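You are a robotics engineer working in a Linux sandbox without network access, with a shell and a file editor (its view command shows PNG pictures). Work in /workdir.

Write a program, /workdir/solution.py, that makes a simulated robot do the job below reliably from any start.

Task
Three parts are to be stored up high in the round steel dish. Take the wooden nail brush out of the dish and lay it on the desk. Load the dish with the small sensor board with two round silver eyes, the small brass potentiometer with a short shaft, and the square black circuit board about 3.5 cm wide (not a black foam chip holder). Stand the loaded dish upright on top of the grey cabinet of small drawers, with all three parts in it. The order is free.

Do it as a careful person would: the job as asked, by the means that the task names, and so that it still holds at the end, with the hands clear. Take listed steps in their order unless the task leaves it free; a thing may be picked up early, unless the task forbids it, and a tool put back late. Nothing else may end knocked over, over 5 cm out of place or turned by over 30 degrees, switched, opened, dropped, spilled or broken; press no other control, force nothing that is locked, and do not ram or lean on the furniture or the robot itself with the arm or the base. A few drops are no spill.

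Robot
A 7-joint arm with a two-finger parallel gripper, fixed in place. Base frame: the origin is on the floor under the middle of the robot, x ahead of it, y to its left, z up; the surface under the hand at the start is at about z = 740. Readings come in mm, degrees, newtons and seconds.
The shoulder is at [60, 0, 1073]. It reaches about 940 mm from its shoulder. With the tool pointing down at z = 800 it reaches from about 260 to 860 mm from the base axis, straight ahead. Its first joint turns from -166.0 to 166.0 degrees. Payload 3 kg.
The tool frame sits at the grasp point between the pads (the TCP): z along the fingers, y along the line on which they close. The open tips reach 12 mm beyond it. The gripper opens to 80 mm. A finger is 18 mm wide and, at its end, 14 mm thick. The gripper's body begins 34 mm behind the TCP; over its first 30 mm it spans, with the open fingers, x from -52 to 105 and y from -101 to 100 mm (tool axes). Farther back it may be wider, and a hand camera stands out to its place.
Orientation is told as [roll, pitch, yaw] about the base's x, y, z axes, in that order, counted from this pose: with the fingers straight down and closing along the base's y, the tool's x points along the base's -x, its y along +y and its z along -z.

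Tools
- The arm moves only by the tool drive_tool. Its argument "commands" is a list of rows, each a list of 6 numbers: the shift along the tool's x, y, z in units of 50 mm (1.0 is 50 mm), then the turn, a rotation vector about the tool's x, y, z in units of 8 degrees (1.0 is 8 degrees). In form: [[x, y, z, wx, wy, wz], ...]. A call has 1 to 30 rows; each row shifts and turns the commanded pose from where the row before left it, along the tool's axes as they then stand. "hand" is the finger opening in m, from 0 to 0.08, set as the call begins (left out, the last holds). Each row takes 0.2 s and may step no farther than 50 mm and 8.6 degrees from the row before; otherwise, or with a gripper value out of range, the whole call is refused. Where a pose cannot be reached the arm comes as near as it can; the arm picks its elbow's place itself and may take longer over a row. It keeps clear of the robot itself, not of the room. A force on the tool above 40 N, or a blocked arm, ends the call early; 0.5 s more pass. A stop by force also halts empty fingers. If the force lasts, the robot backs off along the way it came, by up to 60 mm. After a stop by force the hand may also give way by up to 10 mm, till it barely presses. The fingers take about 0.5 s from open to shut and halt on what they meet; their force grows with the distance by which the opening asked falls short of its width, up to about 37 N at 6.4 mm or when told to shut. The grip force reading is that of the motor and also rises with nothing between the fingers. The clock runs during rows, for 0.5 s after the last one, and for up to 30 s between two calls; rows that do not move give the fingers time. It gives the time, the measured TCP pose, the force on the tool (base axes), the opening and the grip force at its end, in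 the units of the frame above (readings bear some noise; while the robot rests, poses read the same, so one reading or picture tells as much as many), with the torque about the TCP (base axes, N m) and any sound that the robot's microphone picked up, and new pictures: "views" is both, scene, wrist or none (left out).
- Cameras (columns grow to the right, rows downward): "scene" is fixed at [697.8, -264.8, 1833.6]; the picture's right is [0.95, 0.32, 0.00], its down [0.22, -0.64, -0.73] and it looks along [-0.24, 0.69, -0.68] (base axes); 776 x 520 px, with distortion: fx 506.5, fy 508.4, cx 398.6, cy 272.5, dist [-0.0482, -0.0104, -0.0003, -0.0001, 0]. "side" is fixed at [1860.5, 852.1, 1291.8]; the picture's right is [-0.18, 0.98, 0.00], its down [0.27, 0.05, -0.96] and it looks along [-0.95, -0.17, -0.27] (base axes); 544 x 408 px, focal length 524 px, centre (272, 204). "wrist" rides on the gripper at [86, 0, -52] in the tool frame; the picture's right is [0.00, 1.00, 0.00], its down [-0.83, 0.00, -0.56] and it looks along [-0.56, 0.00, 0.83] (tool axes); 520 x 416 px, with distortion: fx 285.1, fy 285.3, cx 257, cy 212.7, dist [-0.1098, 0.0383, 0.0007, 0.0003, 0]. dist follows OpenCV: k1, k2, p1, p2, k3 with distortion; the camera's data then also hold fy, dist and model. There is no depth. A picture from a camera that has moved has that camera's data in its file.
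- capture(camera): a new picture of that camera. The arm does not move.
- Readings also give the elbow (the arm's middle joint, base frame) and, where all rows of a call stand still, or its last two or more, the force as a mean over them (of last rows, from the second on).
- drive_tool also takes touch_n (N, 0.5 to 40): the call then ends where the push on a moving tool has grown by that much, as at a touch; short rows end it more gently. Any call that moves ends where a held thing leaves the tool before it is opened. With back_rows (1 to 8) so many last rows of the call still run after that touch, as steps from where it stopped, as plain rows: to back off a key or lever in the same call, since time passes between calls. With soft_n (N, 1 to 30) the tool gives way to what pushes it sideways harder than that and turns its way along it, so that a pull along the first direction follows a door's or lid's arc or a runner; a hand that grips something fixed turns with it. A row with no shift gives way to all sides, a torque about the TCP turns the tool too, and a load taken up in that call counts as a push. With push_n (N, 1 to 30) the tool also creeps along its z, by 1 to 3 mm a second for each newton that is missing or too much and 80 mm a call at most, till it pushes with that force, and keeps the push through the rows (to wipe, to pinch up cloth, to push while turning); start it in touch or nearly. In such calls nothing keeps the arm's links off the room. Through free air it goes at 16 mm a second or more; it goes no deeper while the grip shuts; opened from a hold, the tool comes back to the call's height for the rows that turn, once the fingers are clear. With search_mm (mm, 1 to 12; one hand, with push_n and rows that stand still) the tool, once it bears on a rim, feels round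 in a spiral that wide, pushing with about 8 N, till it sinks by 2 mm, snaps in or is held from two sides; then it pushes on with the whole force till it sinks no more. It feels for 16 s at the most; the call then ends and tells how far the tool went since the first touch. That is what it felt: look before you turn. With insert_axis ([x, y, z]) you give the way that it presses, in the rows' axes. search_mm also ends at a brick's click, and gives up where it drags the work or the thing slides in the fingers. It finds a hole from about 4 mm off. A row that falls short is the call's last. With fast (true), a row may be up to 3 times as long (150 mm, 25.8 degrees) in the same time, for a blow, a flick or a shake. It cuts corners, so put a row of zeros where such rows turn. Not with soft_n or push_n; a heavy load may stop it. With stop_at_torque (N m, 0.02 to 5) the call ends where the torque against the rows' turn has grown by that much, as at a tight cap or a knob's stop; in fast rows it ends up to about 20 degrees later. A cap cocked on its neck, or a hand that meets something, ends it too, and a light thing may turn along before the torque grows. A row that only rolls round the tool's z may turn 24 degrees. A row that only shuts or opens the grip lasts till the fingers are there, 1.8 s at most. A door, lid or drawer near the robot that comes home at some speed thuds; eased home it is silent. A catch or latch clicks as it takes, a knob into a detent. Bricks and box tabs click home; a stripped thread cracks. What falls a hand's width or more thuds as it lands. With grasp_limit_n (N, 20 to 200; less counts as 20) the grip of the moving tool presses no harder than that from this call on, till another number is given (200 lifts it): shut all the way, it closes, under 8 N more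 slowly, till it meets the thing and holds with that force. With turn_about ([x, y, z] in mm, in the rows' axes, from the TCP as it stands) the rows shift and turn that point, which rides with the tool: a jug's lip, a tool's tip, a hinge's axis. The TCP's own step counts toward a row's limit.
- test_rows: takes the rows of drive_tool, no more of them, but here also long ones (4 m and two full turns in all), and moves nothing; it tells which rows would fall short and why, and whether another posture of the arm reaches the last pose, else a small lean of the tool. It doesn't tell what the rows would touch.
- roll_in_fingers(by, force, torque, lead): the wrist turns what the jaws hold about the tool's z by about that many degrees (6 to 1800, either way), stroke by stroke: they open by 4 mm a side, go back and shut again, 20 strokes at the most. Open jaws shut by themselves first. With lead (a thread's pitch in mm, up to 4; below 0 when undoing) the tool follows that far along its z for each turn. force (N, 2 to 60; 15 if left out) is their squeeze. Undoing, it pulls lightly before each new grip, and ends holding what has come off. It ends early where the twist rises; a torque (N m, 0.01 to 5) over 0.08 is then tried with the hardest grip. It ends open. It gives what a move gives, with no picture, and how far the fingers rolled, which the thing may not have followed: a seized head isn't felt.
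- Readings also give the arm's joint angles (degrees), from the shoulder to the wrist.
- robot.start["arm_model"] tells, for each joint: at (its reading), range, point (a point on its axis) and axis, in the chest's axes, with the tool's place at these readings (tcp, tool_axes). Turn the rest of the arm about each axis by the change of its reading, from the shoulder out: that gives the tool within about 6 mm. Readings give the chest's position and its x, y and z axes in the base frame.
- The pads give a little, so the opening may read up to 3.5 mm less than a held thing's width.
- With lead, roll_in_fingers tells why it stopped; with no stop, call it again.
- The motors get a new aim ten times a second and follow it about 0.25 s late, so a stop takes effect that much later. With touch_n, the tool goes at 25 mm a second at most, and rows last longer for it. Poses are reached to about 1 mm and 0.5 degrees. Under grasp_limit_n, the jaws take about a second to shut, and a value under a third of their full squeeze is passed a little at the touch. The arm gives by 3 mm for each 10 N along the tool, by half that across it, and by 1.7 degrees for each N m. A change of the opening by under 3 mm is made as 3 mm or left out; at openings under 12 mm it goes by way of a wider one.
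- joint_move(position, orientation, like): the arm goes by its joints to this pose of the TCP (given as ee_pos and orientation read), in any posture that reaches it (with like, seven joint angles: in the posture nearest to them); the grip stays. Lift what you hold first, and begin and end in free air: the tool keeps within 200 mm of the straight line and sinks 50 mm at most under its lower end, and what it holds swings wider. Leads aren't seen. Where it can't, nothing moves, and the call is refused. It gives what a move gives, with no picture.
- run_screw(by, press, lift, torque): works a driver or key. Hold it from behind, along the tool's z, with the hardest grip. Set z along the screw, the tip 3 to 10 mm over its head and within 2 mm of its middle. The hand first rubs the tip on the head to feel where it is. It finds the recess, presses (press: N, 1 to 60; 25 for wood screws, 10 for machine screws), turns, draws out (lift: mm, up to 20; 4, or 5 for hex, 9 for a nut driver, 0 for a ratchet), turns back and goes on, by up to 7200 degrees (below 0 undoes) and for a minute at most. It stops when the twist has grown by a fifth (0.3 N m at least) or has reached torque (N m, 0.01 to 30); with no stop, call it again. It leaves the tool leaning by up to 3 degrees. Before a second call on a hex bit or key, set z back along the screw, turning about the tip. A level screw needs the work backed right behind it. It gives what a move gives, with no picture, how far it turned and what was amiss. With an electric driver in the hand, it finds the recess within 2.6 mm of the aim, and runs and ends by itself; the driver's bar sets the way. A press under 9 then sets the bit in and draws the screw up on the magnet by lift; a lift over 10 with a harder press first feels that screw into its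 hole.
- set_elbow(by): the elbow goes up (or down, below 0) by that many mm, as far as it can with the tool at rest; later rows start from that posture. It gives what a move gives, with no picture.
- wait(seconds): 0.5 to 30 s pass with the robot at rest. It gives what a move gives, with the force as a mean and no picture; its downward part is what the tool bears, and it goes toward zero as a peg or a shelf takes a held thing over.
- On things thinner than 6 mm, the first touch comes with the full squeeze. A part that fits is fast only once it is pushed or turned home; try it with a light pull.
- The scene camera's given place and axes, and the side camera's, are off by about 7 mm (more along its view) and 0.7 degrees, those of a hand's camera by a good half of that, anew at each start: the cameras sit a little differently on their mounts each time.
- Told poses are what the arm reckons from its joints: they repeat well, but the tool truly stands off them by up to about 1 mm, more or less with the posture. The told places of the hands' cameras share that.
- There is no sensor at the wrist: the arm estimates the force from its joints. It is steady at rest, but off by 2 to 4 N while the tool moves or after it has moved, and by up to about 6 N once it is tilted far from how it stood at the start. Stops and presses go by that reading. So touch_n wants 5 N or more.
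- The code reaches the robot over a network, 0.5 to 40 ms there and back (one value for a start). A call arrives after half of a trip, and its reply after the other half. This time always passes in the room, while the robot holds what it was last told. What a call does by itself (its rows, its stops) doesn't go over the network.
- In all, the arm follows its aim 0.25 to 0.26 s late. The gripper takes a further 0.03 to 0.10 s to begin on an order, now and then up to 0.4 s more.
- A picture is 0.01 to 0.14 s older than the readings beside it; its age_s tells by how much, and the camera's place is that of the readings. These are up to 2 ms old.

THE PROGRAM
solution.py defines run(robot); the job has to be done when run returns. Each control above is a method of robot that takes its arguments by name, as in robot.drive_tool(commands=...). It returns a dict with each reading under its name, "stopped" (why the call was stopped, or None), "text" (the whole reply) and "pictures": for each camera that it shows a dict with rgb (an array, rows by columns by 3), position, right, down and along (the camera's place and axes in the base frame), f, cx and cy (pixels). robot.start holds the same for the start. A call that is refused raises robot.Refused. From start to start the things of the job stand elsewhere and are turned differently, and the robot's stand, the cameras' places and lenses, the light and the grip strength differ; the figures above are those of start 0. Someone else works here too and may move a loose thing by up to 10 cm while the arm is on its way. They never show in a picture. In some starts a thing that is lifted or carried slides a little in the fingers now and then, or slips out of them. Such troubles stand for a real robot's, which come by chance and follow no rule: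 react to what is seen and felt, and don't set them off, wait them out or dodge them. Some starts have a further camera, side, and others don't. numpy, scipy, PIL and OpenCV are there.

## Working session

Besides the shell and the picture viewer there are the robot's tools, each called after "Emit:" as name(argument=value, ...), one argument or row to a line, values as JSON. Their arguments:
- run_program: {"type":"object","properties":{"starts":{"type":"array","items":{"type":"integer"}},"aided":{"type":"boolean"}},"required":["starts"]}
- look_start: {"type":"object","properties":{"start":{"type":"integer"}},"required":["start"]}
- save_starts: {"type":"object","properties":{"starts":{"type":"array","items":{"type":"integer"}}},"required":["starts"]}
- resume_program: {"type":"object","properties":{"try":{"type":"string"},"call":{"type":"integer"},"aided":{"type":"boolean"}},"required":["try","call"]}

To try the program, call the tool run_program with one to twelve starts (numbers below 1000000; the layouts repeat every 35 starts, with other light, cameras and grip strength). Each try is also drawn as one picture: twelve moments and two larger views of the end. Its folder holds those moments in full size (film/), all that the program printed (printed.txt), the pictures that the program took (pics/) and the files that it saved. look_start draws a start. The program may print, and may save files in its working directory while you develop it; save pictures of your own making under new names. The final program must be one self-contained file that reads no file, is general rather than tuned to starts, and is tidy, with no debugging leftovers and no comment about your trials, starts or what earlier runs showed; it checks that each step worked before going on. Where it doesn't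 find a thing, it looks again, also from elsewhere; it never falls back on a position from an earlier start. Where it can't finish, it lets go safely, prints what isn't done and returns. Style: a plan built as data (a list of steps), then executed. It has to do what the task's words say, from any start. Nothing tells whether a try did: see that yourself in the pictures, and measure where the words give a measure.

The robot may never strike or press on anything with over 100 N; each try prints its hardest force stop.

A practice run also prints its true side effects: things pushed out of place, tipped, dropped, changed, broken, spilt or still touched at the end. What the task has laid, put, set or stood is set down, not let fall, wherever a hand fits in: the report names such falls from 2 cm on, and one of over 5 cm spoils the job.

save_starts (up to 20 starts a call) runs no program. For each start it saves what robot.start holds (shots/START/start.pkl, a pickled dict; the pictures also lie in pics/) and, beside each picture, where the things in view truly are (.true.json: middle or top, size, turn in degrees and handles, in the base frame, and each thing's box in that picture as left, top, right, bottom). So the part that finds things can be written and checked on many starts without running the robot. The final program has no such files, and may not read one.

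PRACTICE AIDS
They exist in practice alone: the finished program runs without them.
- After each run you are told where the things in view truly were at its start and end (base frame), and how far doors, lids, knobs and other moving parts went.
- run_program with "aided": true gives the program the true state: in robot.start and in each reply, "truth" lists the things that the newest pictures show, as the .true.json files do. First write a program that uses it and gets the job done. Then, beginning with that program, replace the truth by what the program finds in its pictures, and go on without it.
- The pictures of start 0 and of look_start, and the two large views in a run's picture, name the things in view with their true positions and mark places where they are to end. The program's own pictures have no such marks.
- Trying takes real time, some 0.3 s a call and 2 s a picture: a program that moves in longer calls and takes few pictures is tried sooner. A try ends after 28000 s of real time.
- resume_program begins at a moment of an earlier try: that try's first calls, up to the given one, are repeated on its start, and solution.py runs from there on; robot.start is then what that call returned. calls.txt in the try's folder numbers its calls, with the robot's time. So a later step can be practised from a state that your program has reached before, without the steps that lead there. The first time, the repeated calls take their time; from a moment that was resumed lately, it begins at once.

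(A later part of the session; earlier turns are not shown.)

Emit:
run_program(
  starts=[7,32,8,34,16,1,24,11],
  aided=true,
)

```text
start 7: the program ran to its end; ended at 63 s after 48 calls; force stops 0; side effects: none; picture: runs/007_start7/film.png
truly, at the start (base frame, mm): nail brush middle [340.0, -150.0, 771.0], turned -90.0 degrees; electronics desk top [450.0, -430.0, 740.0], turned -90.0 degrees; distance sensor middle [356.0, -376.0, 747.0], turned -93.0 degrees; parts dish top [340.0, -150.0, 754.0], turned -90.0 degrees; brass potentiometer middle [449.0, -196.0, 748.0], turned 2.0 degrees; stepper driver board middle [246.0, -381.0, 744.0], turned 51.0 degrees; steel parts dish middle [340.0, -150.0, 761.0], turned -90.0 degrees; small parts cabinet top top [835.0, 60.0, 1040.0], turned -90.0 degrees; trimmer middle [782.0, -17.0, 975.0], turned -93.0 degrees; top right small parts cabinet drawer middle [830.0, -86.0, 988.0], slid to 0.0 (shut 0.0, open 125.0)
truly, at the end (base frame, mm): nail brush middle [340.0, -150.0, 771.0], turned -90.0 degrees; electronics desk top [450.0, -430.0, 740.0], turned -90.0 degrees; distance sensor middle [356.0, -376.0, 747.0], turned -93.0 degrees; parts dish top [340.0, -150.0, 754.0], turned -90.0 degrees; brass potentiometer middle [449.0, -196.0, 748.0], turned 2.0 degrees; stepper driver board middle [246.0, -381.0, 744.0], turned 51.0 degrees; steel parts dish middle [340.0, -150.0, 761.0], turned -90.0 degrees; small parts cabinet top top [835.0, 60.0, 1040.0], turned -90.0 degrees; black jumper cap middle [255.0, -373.0, 747.0], turned 51.0 degrees; driver chip middle [248.0, -388.0, 747.0], turned 51.0 degrees; soldering iron middle [506.0, -364.0, 780.0], turned -90.0 degrees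; iron stand middle [505.0, -378.0, 763.0], turned -90.0 degrees; green rechargeable cell middle [496.0, -600.0, 748.0], turned -90.0 degrees; tin of brass wool middle [590.0, -385.0, 755.0], turned -90.0 degrees; orange rechargeable cell middle [511.0, -600.0, 748.0], turned -90.0 degrees; LED lamp board middle [505.0, -150.0, 749.0], turned -90.0 degrees
truly, parts that move: top right small parts cabinet drawer slides from 0 (shut) to 125 (open) mm: 0 at the start, 0 to 0 on the way, 0 at the end; top second small parts cabinet drawer slides from 0 (shut) to 125 (open) mm: 0 at the start, 0 to 0 on the way, 0 at the end; top third small parts cabinet drawer slides from 0 (shut) to 125 (open) mm: 0 at the start, 0 to 0 on the way, 0 at the end; fan rotor turns from 0 (shut) to 360 (open) degrees: 0 at the start, 0 to 0 on the way, 0 at the end; heat dial turns from 0 (shut) to 270 (open) degrees: 0 at the start, 0 to 0 on the way, 0 at the end; top left small parts cabinet drawer slides from 0 (shut) to 125 (open) mm: 0 at the start, 0 to 0 on the way, 0 at the end; second second small parts cabinet drawer slides from 0 (shut) to 125 (open) mm: 0 at the start, 0 to 0 on the way, 0 at the end; second left small parts cabinet drawer slides from 0 (shut) to 125 (open) mm: 0 at the start, 0 to 0 on the way, 0 at the end

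start 32: the program ran to its end; ended at 70 s after 54 calls; force stops 0; side effects: none; picture: runs/007_start32/film.png
truly, at the start (base frame, mm): nail brush middle [810.0, -300.0, 771.0], turned 90.0 degrees; electronics desk top [700.0, -20.0, 740.0], turned 90.0 degrees; distance sensor middle [673.0, -228.0, 747.0], turned 62.0 degrees; parts dish top [810.0, -300.0, 754.0], turned 90.0 degrees; brass potentiometer middle [820.0, -34.0, 748.0], turned -105.0 degrees; stepper driver board middle [763.0, -162.0, 744.0], turned -83.0 degrees; steel parts dish middle [810.0, -300.0, 761.0], turned 90.0 degrees; small parts cabinet top top [315.0, -510.0, 1040.0], turned 90.0 degrees; top right small parts cabinet drawer middle [320.0, -364.0, 988.0], slid to 0.0 (shut 0.0, open 125.0); top third small parts cabinet drawer middle [320.0, -461.0, 988.0], slid to 0.0 (shut 0.0, open 125.0); second right small parts cabinet drawer middle [320.0, -364.0, 915.0], slid to 0.0 (shut 0.0, open 125.0); choke coil middle [366.0, -336.0, 907.0], turned 86.0 degrees; top second small parts cabinet drawer middle [320.0, -558.0, 988.0], slid to 0.0 (shut 0.0, open 125.0); second third small parts cabinet drawer middle [320.0, -461.0, 915.0], slid to 0.0 (shut 0.0, open 125.0); film capacitor middle [364.0, -434.0, 903.0], turned 90.0 degrees; third right small parts cabinet drawer middle [320.0, -364.0, 842.0], slid to 0.0 (shut 0.0, open 125.0)
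truly, at the end (base frame, mm): nail brush middle [810.0, -300.0, 771.0], turned 90.0 degrees; electronics desk top [700.0, -20.0, 740.0], turned 90.0 degrees; distance sensor middle [673.0, -228.0, 747.0], turned 62.0 degrees; parts dish top [810.0, -300.0, 754.0], turned 90.0 degrees; brass potentiometer middle [820.0, -34.0, 748.0], turned -105.0 degrees; stepper driver board middle [763.0, -162.0, 744.0], turned -83.0 degrees; steel parts dish middle [810.0, -300.0, 761.0], turned 90.0 degrees; small parts cabinet top top [315.0, -510.0, 1040.0], turned 90.0 degrees; black jumper cap middle [763.0, -174.0, 747.0], turned -83.0 degrees; driver chip middle [756.0, -158.0, 747.0], turned -83.0 degrees; soldering iron middle [644.0, -86.0, 780.0], turned 90.0 degrees; brass potentiometer shaft middle [822.0, -46.0, 748.0], turned to 0.0 degrees (shut 0.0, open 300.0); iron stand middle [645.0, -72.0, 763.0], turned 90.0 degrees; supply lead plug middle [637.0, -319.0, 768.0], turned 90.0 degrees; LED lamp board middle [645.0, -300.0, 749.0], turned 90.0 degrees; iron cord middle [567.0, -175.0, 751.0]
truly, parts that move: top right small parts cabinet drawer slides from 0 (shut) to 125 (open) mm: 0 at the start, 0 to 0 on the way, 0 at the end; top third small parts cabinet drawer slides from 0 (shut) to 125 (open) mm: 0 at the start, 0 to 0 on the way, 0 at the end; second right small parts cabinet drawer slides from 0 (shut) to 125 (open) mm: 0 at the start, 0 to 0 on the way, 0 at the end; top second small parts cabinet drawer slides from 0 (shut) to 125 (open) mm: 0 at the start, 0 to 0 on the way, 0 at the end; second third small parts cabinet drawer slides from 0 (shut) to 125 (open) mm: 0 at the start, 0 to 0 on the way, 0 at the end; third right small parts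 cabinet drawer slides from 0 (shut) to 125 (open) mm: 0 at the start, 0 to 0 on the way, 0 at the end; top left small parts cabinet drawer slides from 0 (shut) to 125 (open) mm: 0 at the start, 0 to 0 on the way, 0 at the end; voltage dial turns from 0 (shut) to 270 (open) degrees: 0 at the start, 0 to 0 on the way, 0 at the end

start 8: the program ran to its end; ended at 68 s after 55 calls; force stops 0; side effects: none; picture: runs/007_start8/film.png
truly, at the start (base frame, mm): nail brush middle [340.0, -200.0, 771.0], turned -90.0 degrees; electronics desk top [450.0, -480.0, 740.0], turned -90.0 degrees; distance sensor middle [430.0, -499.0, 747.0], turned 36.0 degrees; parts dish top [340.0, -200.0, 754.0], turned -90.0 degrees; brass potentiometer middle [483.0, -549.0, 748.0], turned 94.0 degrees; stepper driver board middle [238.0, -639.0, 744.0], turned -113.0 degrees; steel parts dish middle [340.0, -200.0, 761.0], turned -90.0 degrees; small parts cabinet top top [835.0, 10.0, 1040.0], turned -90.0 degrees
truly, at the end (base frame, mm): nail brush middle [340.0, -200.0, 771.0], turned -90.0 degrees; electronics desk top [450.0, -480.0, 740.0], turned -90.0 degrees; distance sensor middle [430.0, -499.0, 747.0], turned 36.0 degrees; parts dish top [340.0, -200.0, 754.0], turned -90.0 degrees; brass potentiometer middle [483.0, -549.0, 748.0], turned 94.0 degrees; stepper driver board middle [238.0, -639.0, 744.0], turned -113.0 degrees; steel parts dish middle [340.0, -200.0, 761.0], turned -90.0 degrees; small parts cabinet top top [835.0, 10.0, 1040.0], turned -90.0 degrees; black jumper cap middle [231.0, -649.0, 747.0], turned -113.0 degrees; driver chip middle [234.0, -633.0, 747.0], turned -113.0 degrees; green rechargeable cell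 middle [496.0, -650.0, 748.0], turned -90.0 degrees; orange rechargeable cell middle [511.0, -650.0, 748.0], turned -90.0 degrees; red probe middle [478.0, -765.0, 745.0], turned -90.0 degrees; cell tray middle [520.0, -650.0, 744.0], turned -90.0 degrees; blue rechargeable cell middle [526.0, -650.0, 748.0], turned -90.0 degrees; purple rechargeable cell middle [541.0, -650.0, 748.0], turned -90.0 degrees
truly, parts that move: top right small parts cabinet drawer slides from 0 (shut) to 125 (open) mm: 0 at the start, 0 to 0 on the way, 0 at the end; voltage dial turns from 0 (shut) to 270 (open) degrees: 0 at the start, 0 to 0 on the way, 0 at the end; supply power key slides from 0 (shut) to 2 (open) mm: -0 at the start, -0 to -0 on the way, -0 at the end; top second small parts cabinet drawer slides from 0 (shut) to 125 (open) mm: 0 at the start, 0 to 0 on the way, 0 at the end; top left small parts cabinet drawer slides from 0 (shut) to 125 (open) mm: 0 at the start, 0 to 0 on the way, 0 at the end; top third small parts cabinet drawer slides from 0 (shut) to 125 (open) mm: 0 at the start, 0 to 0 on the way, 0 at the end; second third small parts cabinet drawer slides from 0 (shut) to 125 (open) mm: 0 at the start, 0 to 0 on the way, 0 at the end; brass potentiometer shaft turns from 0 (shut) to 300 (open) degrees: 0 at the start, 0 to 0 on the way, 0 at the end

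start 34: the program ran to its end; ended at 58 s after 51 calls; force stops 0; side effects: none; picture: runs/007_start34/film.png
truly, at the start (base frame, mm): nail brush middle [200.0, 390.0, 771.0], turned 0.0 degrees; electronics desk top [480.0, 500.0, 740.0], turned 0.0 degrees; distance sensor middle [565.0, 539.0, 747.0], turned -49.0 degrees; parts dish top [200.0, 390.0, 754.0], turned 0.0 degrees; brass potentiometer middle [431.0, 481.0, 748.0], turned 60.0 degrees; stepper driver board middle [347.0, 395.0, 744.0], turned 112.0 degrees; steel parts dish middle [200.0, 390.0, 761.0], turned 0.0 degrees; small parts cabinet top top [-10.0, 885.0, 1040.0], turned 0.0 degrees
truly, at the end (base frame, mm): nail brush middle [200.0, 390.0, 771.0], turned 0.0 degrees; electronics desk top [480.0, 500.0, 740.0], turned 0.0 degrees; distance sensor middle [565.0, 539.0, 747.0], turned -49.0 degrees; parts dish top [200.0, 390.0, 754.0], turned 0.0 degrees; brass potentiometer middle [431.0, 481.0, 748.0], turned 60.0 degrees; stepper driver board middle [347.0, 395.0, 744.0], turned 112.0 degrees; steel parts dish middle [200.0, 390.0, 761.0], turned 0.0 degrees; small parts cabinet top top [-10.0, 885.0, 1040.0], turned 0.0 degrees; black jumper cap middle [344.0, 407.0, 747.0], turned 112.0 degrees; driver chip middle [354.0, 393.0, 747.0], turned 112.0 degrees; brass potentiometer shaft middle [433.0, 493.0, 748.0], turned to 0.0 degrees (shut 0.0, open 300.0); soldering iron middle [414.0, 556.0, 780.0], turned 0.0 degrees; iron stand middle [428.0, 555.0, 763.0], turned 0.0 degrees; LED lamp board middle [200.0, 555.0, 749.0], turned 0.0 degrees; supply lead plug middle [181.0, 563.0, 768.0], turned 0.0 degrees; iron cord middle [325.0, 633.0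, 751.0]
truly, parts that move: top right small parts cabinet drawer slides from 0 (shut) to 125 (open) mm: 0 at the start, 0 to 0 on the way, 0 at the end; voltage dial turns from 0 (shut) to 270 (open) degrees: 0 at the start, 0 to 0 on the way, 0 at the end; supply power key slides from 0 (shut) to 2 (open) mm: -0 at the start, -0 to -0 on the way, -0 at the end; station power key slides from 0 (shut) to 2 (open) mm: -0 at the start, -0 to -0 on the way, -0 at the end; heat dial turns from 0 (shut) to 270 (open) degrees: 0 at the start, 0 to 0 on the way, 0 at the end; top second small parts cabinet drawer slides from 0 (shut) to 125 (open) mm: 0 at the start, 0 to 0 on the way, 0 at the end; top third small parts cabinet drawer slides from 0 (shut) to 125 (open) mm: 0 at the start, 0 to 0 on the way, 0 at the end; top left small parts cabinet drawer slides from 0 (shut) to 125 (open) mm: 0 at the start, 0 to 0 on the way, 0 at the end

start 16: the program ran to its end; ended at 61 s after 53 calls; force stops 0; side effects: none; picture: runs/007_start16/film.png
truly, at the start (base frame, mm): nail brush middle [200.0, 390.0, 771.0], turned 0.0 degrees; electronics desk top [480.0, 500.0, 740.0], turned 0.0 degrees; distance sensor middle [345.0, 478.0, 747.0], turned 50.0 degrees; parts dish top [200.0, 390.0, 754.0], turned 0.0 degrees; brass potentiometer middle [429.0, 479.0, 748.0], turned 0.0 degrees; stepper driver board middle [587.0, 414.0, 744.0], turned -19.0 degrees; steel parts dish middle [200.0, 390.0, 761.0], turned 0.0 degrees; small parts cabinet top top [-10.0, 885.0, 1040.0], turned 0.0 degrees
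truly, at the end (base frame, mm): nail brush middle [200.0, 390.0, 771.0], turned 0.0 degrees; electronics desk top [480.0, 500.0, 740.0], turned 0.0 degrees; distance sensor middle [345.0, 478.0, 747.0], turned 50.0 degrees; parts dish top [200.0, 390.0, 754.0], turned 0.0 degrees; brass potentiometer middle [429.0, 479.0, 748.0], turned 0.0 degrees; stepper driver board middle [587.0, 414.0, 744.0], turned -19.0 degrees; steel parts dish middle [200.0, 390.0, 761.0], turned 0.0 degrees; small parts cabinet top top [-10.0, 885.0, 1040.0], turned 0.0 degrees; black jumper cap middle [598.0, 408.0, 747.0], turned -19.0 degrees; driver chip middle [581.0, 410.0, 747.0], turned -19.0 degrees; green rechargeable cell middle [650.0, 546.0, 748.0], turned 0.0 degrees; orange rechargeable cell middle [650.0, 561.0, 748.0], turned 0.0 degrees; brass potentiometer shaft middle [440.0, 483.0, 748.0], turned to 0.0 degrees (shut 0.0, open 300.0); blue rechargeable cell middle [650.0, 576.0, 748.0], turned 0.0 degrees; cell tray middle [650.0, 570.0, 744.0], turned 0.0 degrees; purple rechargeable cell middle [650.0, 591.0, 748.0], turned 0.0 degrees
truly, parts that move: heat dial turns from 0 (shut) to 270 (open) degrees: 0 at the start, 0 to 0 on the way, 0 at the end; station power key slides from 0 (shut) to 2 (open) mm: -0 at the start, -0 to -0 on the way, -0 at the end; voltage dial turns from 0 (shut) to 270 (open) degrees: 0 at the start, 0 to 0 on the way, 0 at the end; brass potentiometer shaft turns from 0 (shut) to 300 (open) degrees: 0 at the start, 0 to 0 on the way, 0 at the end; top third small parts cabinet drawer slides from 0 (shut) to 125 (open) mm: 0 at the start, 0 to 0 on the way, 0 at the end; top right small parts cabinet drawer slides from 0 (shut) to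 125 (open) mm: 0 at the start, 0 to 0 on the way, 0 at the end; top second small parts cabinet drawer slides from 0 (shut) to 125 (open) mm: 0 at the start, 0 to 0 on the way, 0 at the end; supply power key slides from 0 (shut) to 2 (open) mm: -0 at the start, -0 to -0 on the way, -0 at the end

start 1: the program ran to its end; ended at 68 s after 50 calls; force stops 0; side effects: none; picture: runs/007_start1/film.png
truly, at the start (base frame, mm): nail brush middle [300.0, 390.0, 771.0], turned 0.0 degrees; electronics desk top [580.0, 500.0, 740.0], turned 0.0 degrees; distance sensor middle [666.0, 476.0, 747.0], turned -117.0 degrees; parts dish top [300.0, 390.0, 754.0], turned 0.0 degrees; brass potentiometer middle [475.0, 293.0, 748.0], turned 39.0 degrees; stepper driver board middle [830.0, 328.0, 744.0], turned -173.0 degrees; steel parts dish middle [300.0, 390.0, 761.0], turned 0.0 degrees; small parts cabinet top top [90.0, 885.0, 1040.0], turned 0.0 degrees; brass spacer middle [14.0, 830.0, 978.0], turned 0.0 degrees; brass spacer middle [42.0, 830.0, 978.0], turned 0.0 degrees; brass spacer middle [70.0, 830.0, 978.0], turned -6.0 degrees; spare relay middle [-27.0, 831.0, 978.0], turned -6.0 degrees; trimmer middle [111.0, 832.0, 975.0], turned -10.0 degrees
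truly, at the end (base frame, mm): nail brush middle [300.0, 390.0, 771.0], turned 0.0 degrees; electronics desk top [580.0, 500.0, 740.0], turned 0.0 degrees; distance sensor middle [666.0, 476.0, 747.0], turned -117.0 degrees; parts dish top [300.0, 390.0, 754.0], turned 0.0 degrees; brass potentiometer middle [475.0, 293.0, 748.0], turned 39.0 degrees; stepper driver board middle [830.0, 328.0, 744.0], turned -173.0 degrees; steel parts dish middle [300.0, 390.0, 761.0], turned 0.0 degrees; small parts cabinet top top [90.0, 885.0, 1040.0], turned 0.0 degrees; black jumper cap middle [818.0, 329.0, 747.0], turned -173.0 degrees; driver chip middle [834.0, 334.0, 747.0], turned -173.0 degrees; red probe middle [865.0, 528.0, 745.0], turned 0.0 degrees; green rechargeable cell middle [750.0, 546.0, 748.0], turned 0.0 degrees; orange rechargeable cell middle [750.0, 561.0, 748.0], turned 0.0 degrees; black probe middle [865.0, 570.0, 745.0], turned 0.0 degrees; cell tray middle [750.0, 570.0, 744.0], turned 0.0 degrees; blue rechargeable cell middle [750.0, 576.0, 748.0], turned 0.0 degrees
truly, parts that move: top left small parts cabinet drawer slides from 0 (shut) to 125 (open) mm: 0 at the start, 0 to 0 on the way, 0 at the end; top second small parts cabinet drawer slides from 0 (shut) to 125 (open) mm: 0 at the start, 0 to 0 on the way, 0 at the end; top right small parts cabinet drawer slides from 0 (shut) to 125 (open) mm: 0 at the start, 0 to 0 on the way, 0 at the end; top third small parts cabinet drawer slides from 0 (shut) to 125 (open) mm: 0 at the start, 0 to 0 on the way, 0 at the end; voltage dial turns from 0 (shut) to 270 (open) degrees: 0 at the start, 0 to 0 on the way, 0 at the end; supply power key slides from 0 (shut) to 2 (open) mm: -0 at the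 start, -0 to -0 on the way, -0 at the end; station power key slides from 0 (shut) to 2 (open) mm: -0 at the start, -0 to -0 on the way, -0 at the end; brass potentiometer shaft turns from 0 (shut) to 300 (open) degrees: 0 at the start, 0 to 0 on the way, 0 at the end

start 24: the program crashed; ended at 29 s after 16 calls; force stops 0; side effects: none; picture: runs/007_start24/film.png
truly, at the start (base frame, mm): nail brush middle [400.0, 390.0, 771.0], turned 0.0 degrees; electronics desk top [680.0, 500.0, 740.0], turned 0.0 degrees; distance sensor middle [622.0, 342.0, 747.0], turned 99.0 degrees; parts dish top [400.0, 390.0, 754.0], turned 0.0 degrees; brass potentiometer middle [445.0, 495.0, 748.0], turned 77.0 degrees; stepper driver board middle [550.0, 358.0, 744.0], turned -97.0 degrees; steel parts dish middle [400.0, 390.0, 761.0], turned 0.0 degrees; small parts cabinet top top [190.0, 885.0, 1040.0], turned 0.0 degrees
truly, at the end (base frame, mm): nail brush middle [400.0, 390.0, 771.0], turned 0.0 degrees; electronics desk top [680.0, 500.0, 740.0], turned 0.0 degrees; distance sensor middle [622.0, 342.0, 747.0], turned 99.0 degrees; parts dish top [400.0, 390.0, 754.0], turned 0.0 degrees; brass potentiometer middle [445.0, 495.0, 748.0], turned 77.0 degrees; stepper driver board middle [550.0, 358.0, 744.0], turned -97.0 degrees; steel parts dish middle [400.0, 390.0, 761.0], turned 0.0 degrees; small parts cabinet top top [190.0, 885.0, 1040.0], turned 0.0 degrees; spare relay middle [73.0, 831.0, 978.0], turned -6.0 degrees; spare relay middle [44.0, 831.0, 978.0], turned 7.0 degrees; spare relay middle [17.0, 831.0, 978.0], turned -1.0 degrees; top left small parts cabinet drawer middle [45.0, 880.0, 988.0], slid to 0.0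 (shut 0.0, open 125.0); top second small parts cabinet drawer middle [142.0, 880.0, 988.0], slid to 0.0 (shut 0.0, open 125.0); top third small parts cabinet drawer middle [239.0, 880.0, 988.0], slid to 0.0 (shut 0.0, open 125.0)
truly, parts that move: top second small parts cabinet drawer slides from 0 (shut) to 125 (open) mm: 0 at the start, 0 to 0 on the way, 0 at the end; top left small parts cabinet drawer slides from 0 (shut) to 125 (open) mm: 0 at the start, 0 to 0 on the way, 0 at the end; top third small parts cabinet drawer slides from 0 (shut) to 125 (open) mm: 0 at the start, 0 to 0 on the way, 0 at the end; second second small parts cabinet drawer slides from 0 (shut) to 125 (open) mm: 0 at the start, 0 to 0 on the way, 0 at the end; second left small parts cabinet drawer slides from 0 (shut) to 125 (open) mm: 0 at the start, 0 to 0 on the way, 0 at the end; second third small parts cabinet drawer slides from 0 (shut) to 125 (open) mm: 0 at the start, 0 to 0 on the way, 0 at the end; top right small parts cabinet drawer slides from 0 (shut) to 125 (open) mm: 0 at the start, 0 to 0 on the way, 0 at the end; brass potentiometer shaft turns from 0 (shut) to 300 (open) degrees: 0 at the start, 0 to 0 on the way, 0 at the end
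Traceback (most recent call last):
  File "solution.py", line 452, in run
    p,r=viewpoint(cab,d,1130,avoid=av); av.append(r); go(p); shoot('cabinet')
                                                      ~~^^^
  File "solution.py", line 445, in go
    for x in route: arm.move(x)
                    ~~~~~~~~^^^
  File "solution.py", line 206, in move
    raise Trouble("the arm fell short of its aim")
<run_path>.Trouble: the arm fell short of its aim

start 11: the program ran to its end; ended at 69 s after 55 calls; force stops 0; side effects: none; picture: runs/007_start11/film.png
truly, at the start (base frame, mm): nail brush middle [200.0, 390.0, 771.0], turned 0.0 degrees; electronics desk top [480.0, 500.0, 740.0], turned 0.0 degrees; distance sensor middle [594.0, 366.0, 747.0], turned 166.0 degrees; parts dish top [200.0, 390.0, 754.0], turned 0.0 degrees; brass potentiometer middle [604.0, 425.0, 748.0], turned -118.0 degrees; stepper driver board middle [560.0, 269.0, 744.0], turned -121.0 degrees; steel parts dish middle [200.0, 390.0, 761.0], turned 0.0 degrees; small parts cabinet top top [-10.0, 885.0, 1040.0], turned 0.0 degrees; trimmer middle [67.0, 832.0, 975.0], turned -3.0 degrees; top third small parts cabinet drawer middle [39.0, 880.0, 988.0], slid to 0.0 (shut 0.0, open 125.0); spare relay middle [-156.0, 831.0, 978.0], turned 7.0 degrees; top second small parts cabinet drawer middle [-58.0, 880.0, 988.0], slid to 0.0 (shut 0.0, open 125.0)
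truly, at the end (base frame, mm): nail brush middle [200.0, 390.0, 771.0], turned 0.0 degrees; electronics desk top [480.0, 500.0, 740.0], turned 0.0 degrees; distance sensor middle [594.0, 366.0, 747.0], turned 166.0 degrees; parts dish top [200.0, 390.0, 754.0], turned 0.0 degrees; brass potentiometer middle [604.0, 425.0, 748.0], turned -118.0 degrees; stepper driver board middle [560.0, 269.0, 744.0], turned -121.0 degrees; steel parts dish middle [200.0, 390.0, 761.0], turned 0.0 degrees; small parts cabinet top top [-10.0, 885.0, 1040.0], turned 0.0 degrees; black jumper cap middle [552.0, 260.0, 747.0], turned -121.0 degrees; driver chip middle [557.0, 276.0, 747.0], turned -121.0 degrees; brass potentiometer shaft middle [602.0, 413.0, 748.0], turned to 0.0 degrees (shut 0.0, open 300.0); green rechargeable cell middle [650.0, 546.0, 748.0], turned 0.0 degrees; orange rechargeable cell middle [650.0, 561.0, 748.0], turned 0.0 degrees; cell tray middle [650.0, 570.0, 744.0], turned 0.0 degrees; soldering iron middle [414.0, 556.0, 780.0], turned 0.0 degrees; blue rechargeable cell middle [650.0, 576.0, 748.0], turned 0.0 degrees
truly, parts that move: top third small parts cabinet drawer slides from 0 (shut) to 125 (open) mm: 0 at the start, 0 to 0 on the way, 0 at the end; top second small parts cabinet drawer slides from 0 (shut) to 125 (open) mm: 0 at the start, 0 to 0 on the way, 0 at the end; top left small parts cabinet drawer slides from 0 (shut) to 125 (open) mm: 0 at the start, 0 to 0 on the way, 0 at the end; voltage dial turns from 0 (shut) to 270 (open) degrees: 0 at the start, 0 to 0 on the way, 0 at the end; supply power key slides from 0 (shut) to 2 (open) mm: -0 at the start, -0 to -0 on the way, -0 at the end; heat dial turns from 0 (shut) to 270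 (open) degrees: 0 at the start, 0 to 0 on the way, 0 at the end; top right small parts cabinet drawer slides from 0 (shut) to 125 (open) mm: 0 at the start, 0 to 0 on the way, 0 at the end; second third small parts cabinet drawer slides from 0 (shut) to 125 (open) mm: 0 at the start, 0 to 0 on the way, 0 at the end
```

```bash
cd /workdir && ls && wc -l src/*.py collect.py && cat src/a_head.py src/b_arm.py
```

```text
base.py
collect.py
kin.py
mont.py
pics
runs
shots
solution.py
src
start0
t1.py
t2.py
t3.py
t4.py
tab.py
v
   83 src/a_head.py
  138 src/b_arm.py
   89 src/c_view.py
   94 src/d_desk.py
   56 collect.py
  460 total
"""Empty the steel dish, load it with three small parts and stand it on the drawer cabinet.

Lengths are mm, angles degrees. A pose is [x, y, z, roll, pitch, yaw] of the TCP in the base frame.
"""
import itertools
from dataclasses import dataclass, field

import cv2
import numpy as np
from scipy import ndimage
from scipy.optimize import least_squares
from scipy.spatial.transform import Rotation

DESK_Z = 740.0
REACH = 900.0
TIP = 12.0
OPEN = 80.0
UP = np.array([0.0, 0.0, 1.0])
TOOL_DOWN = np.diag([-1.0, 1.0, -1.0])
CAMERA_ON_TOOL = np.array([86.0, 0.0, -52.0])


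class Trouble(Exception):
    """A step did not work; it may be tried again after a new look."""


# ---------------------------------------------------------------- geometry

def heading(angle):
    """Level unit vector(s) at this angle from the base's x."""
    a = np.radians(angle)
    return np.stack([np.cos(a), np.sin(a), np.zeros_like(a)], -1)


def turn_z(angle):
    return Rotation.from_euler("z", angle, degrees=True).as_matrix()


def axes_of(pose):
    """The tool's axes, as columns, for one pose or many."""
    return Rotation.from_euler("xyz", np.asarray(pose)[..., 3:], degrees=True).as_matrix() @ TOOL_DOWN


def shifted(pose, shift):
    out = np.array(pose, float)
    out[..., :3] += shift
    return out


def combinations(*values):
    """One array for each argument, running through all their combinations."""
    return np.array(list(itertools.product(*values)), float).T


def ramp(value, low, high):
    return np.clip((value - low) / (high - low), 0, 1)


def blur(image, sigma):
    return cv2.GaussianBlur(image.astype(np.float32), (0, 0), sigma)


class Grid:
    """A square, level raster: columns run along x and rows along y."""

    def __init__(self, centre, half, step):
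        self.step = step
        self.size = 2 * int(round(half / step)) + 1
        self.origin = np.array(centre[:2], float) - step * (self.size // 2)

    def point(self, row, col):
        return self.origin + self.step * np.stack([col, row], -1)

    def points(self):
        return self.point(*np.indices((self.size, self.size)))

    def best(self, score):
        return self.point(*np.unravel_index(np.argmax(score), score.shape))

    def sample(self, image, points):
        cell = np.rint((points[..., :2] - self.origin) / self.step).astype(int).clip(0, self.size - 1)
        return image[cell[..., 1], cell[..., 0]]


# ---------------------------------------------------------------- the arm

class Kinematics:
    """Judges poses by the elbow-up posture that reaches them."""

    LIMITS = np.array([[-155, 155], [-90, 90], [-1, 1], [38, 170], [-75, 75], [7, 165], [-195, 105]])
    MARGINS = np.array([20, 15, 0.5, 18, 35, 14, 25])

    def __init__(self, start):
        model, chest = start["arm_model"], np.array(start["chest position"])
        self.at = np.array(model["at"])
        self.pivots = np.array(model["point"]) + chest
        self.axes = np.array(model["axis"]) / np.linalg.norm(model["axis"], axis=1)[:, None]
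        self.tcp = np.array(model["tcp"]) + chest
        self.tool = np.array(model["tool_axes"]).T
        self.shoulder = self.pivots[0]

    def bearing(self, point):
        offset = np.asarray(point)[..., :2] - self.shoulder[:2]
        return np.degrees(np.arctan2(offset[..., 1], offset[..., 0]))

    def radius(self, point):
        return np.linalg.norm(np.asarray(point)[..., :2] - self.shoulder[:2], axis=-1)

    def unwound(self, pose):
        """The pose with its yaw counted the way that the last joint can turn to it."""
        pose = np.array(pose, float)
        middle = self.bearing(pose) + 45
        pose[..., 5] = middle + (pose[..., 5] - middle + 180) % 360 - 180
        return pose

    def between(self, first, last, count):
        """Poses from first to last, on an arc round the shoulder."""
        ends = self.unwound([first, last])
        ends[:, :2] = np.column_stack([self.radius(ends), self.bearing(ends)])
        poses = np.linspace(ends[0], ends[1], count + 1)
        poses[:, :2] = self.shoulder[:2] + poses[:, :1] * heading(poses[:, 1])[:, :2]
        return poses

    def forward(self, joints):
        """The TCP's places, the tool's axes and the Jacobians for many postures."""
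        turn, shift = np.tile(np.eye(3), (len(joints), 1, 1)), np.zeros((len(joints), 3))
        pivots, axes = [], []
        for pivot, axis, angle in zip(self.pivots, self.axes, np.radians(joints - self.at).T):
            pivots.append(turn @ pivot + shift)
            axes.append(turn @ axis)
            turn = turn @ Rotation.from_rotvec(angle[:, None] * axis).as_matrix()
            shift = pivots[-1] - turn @ pivot
        place = turn @ self.tcp + shift
        columns = [np.hstack([np.cross(a, place - p) / 300, a]) for a, p in zip(axes, pivots)]
        return place, turn @ self.tool, np.stack(columns, -1)

    def strain(self, poses, slack=0.0):
        """0 for an easy pose, more near a joint's limit or a straight wrist, infinite out of reach."""
        poses = self.unwound(np.atleast_2d(poses))
        joints = np.tile([0.0, 25, 0, 105, 0, 50, 0], (len(poses), 1))
        joints[:, 0] = self.bearing(poses)
        joints[:, 6] = joints[:, 0] - poses[:, 5]
        wanted = axes_of(poses)
        for _ in range(16):
            place, axes, jacobian = self.forward(joints)
            jacobian[:, :, 2] = 0
            twist = Rotation.from_matrix(wanted @ axes.transpose(0, 2, 1)).as_rotvec()
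            error = np.hstack([(poses[:, :3] - place) / 300, twist])
            normal = jacobian @ jacobian.transpose(0, 2, 1) + 1e-3 * np.eye(6)
            step = jacobian.transpose(0, 2, 1) @ np.linalg.solve(normal, error[..., None])
            joints += np.degrees(step[..., 0]).clip(-25, 25)
        room = (np.minimum(joints - self.LIMITS[:, 0], self.LIMITS[:, 1] - joints) + slack) / self.MARGINS
        reached = (np.abs(error).max(1) < 0.004) & (room.min(1) > 0)
        return np.where(reached, ((1 - room.clip(0, 1)) ** 2).sum(1), np.inf)


class Slipped(Trouble):
    """The held thing has left the fingers."""


class Arm:
    """Moves and grips, each checked against the readings."""

    REST = [0.0] * 6

    def __init__(self, robot):
        self.robot = robot
        self.reply = robot.start
        self.model = Kinematics(robot.start)
        self.holding = False

    @property
    def pose(self):
        return self.model.unwound(self.reply["ee_pos"] + self.reply["orientation"])

    @property
    def width(self):
        return self.reply["width"]

    def drive(self, rows, **options):
        """Run the rows; True if a touch ended them."""
        for first in range(0, len(rows), 30):
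            self.reply = self.robot.drive_tool(commands=rows[first:first + 30], **options)
            stopped = self.reply["stopped"] or ""
            if self.holding and ("left the tool" in stopped or self.width < 0.6):
                self.holding = False
                raise Slipped("it slipped out of the fingers")
            if stopped:
                return True
        return False

    def rows_to(self, pose, step):
        change = self.model.unwound(pose) - self.pose
        count = 1 + int(max(1.2 * np.linalg.norm(change[:3]) / step, np.abs(change[3:]).sum() / min(7.5, step / 4)))
        poses = self.model.between(self.pose, pose, count)
        back = axes_of(poses).transpose(0, 2, 1)
        shifts = back[:-1] @ np.diff(poses[:, :3], axis=0)[..., None]
        turns = Rotation.from_matrix(back[:-1] @ axes_of(poses[1:])).as_rotvec(degrees=True)
        return np.hstack([shifts[..., 0] / 50, turns / 8]).tolist()

    def move(self, pose, step=40.0):
        """Go through free air to the pose."""
        if self.drive(self.rows_to(pose, step) + [self.REST]):
            raise Trouble("the arm met something on its way")
        if np.linalg.norm(self.pose[:3] - pose[:3]) > 8:
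            raise Trouble("the arm fell short of its aim")

    def feel(self, pose, step=2.5):
        """Creep to the pose; True if the tool touched something on the way."""
        return self.drive(self.rows_to(pose, step), touch_n=5)

    def set_fingers(self, opening):
        self.holding = False
        self.drive([self.REST] * 3, hand=float(np.clip(opening, 0, OPEN)) / 1000)

    def raise_elbow(self):
        """Bring a drifted elbow back up, which keeps the wrist from flipping over."""
        joints = self.reply["joint angles"]
        if abs(joints[2] * np.sin(np.radians(joints[1]))) > 3 or abs(joints[2]) > 45:
            self.reply = self.robot.set_elbow(by=150)
```

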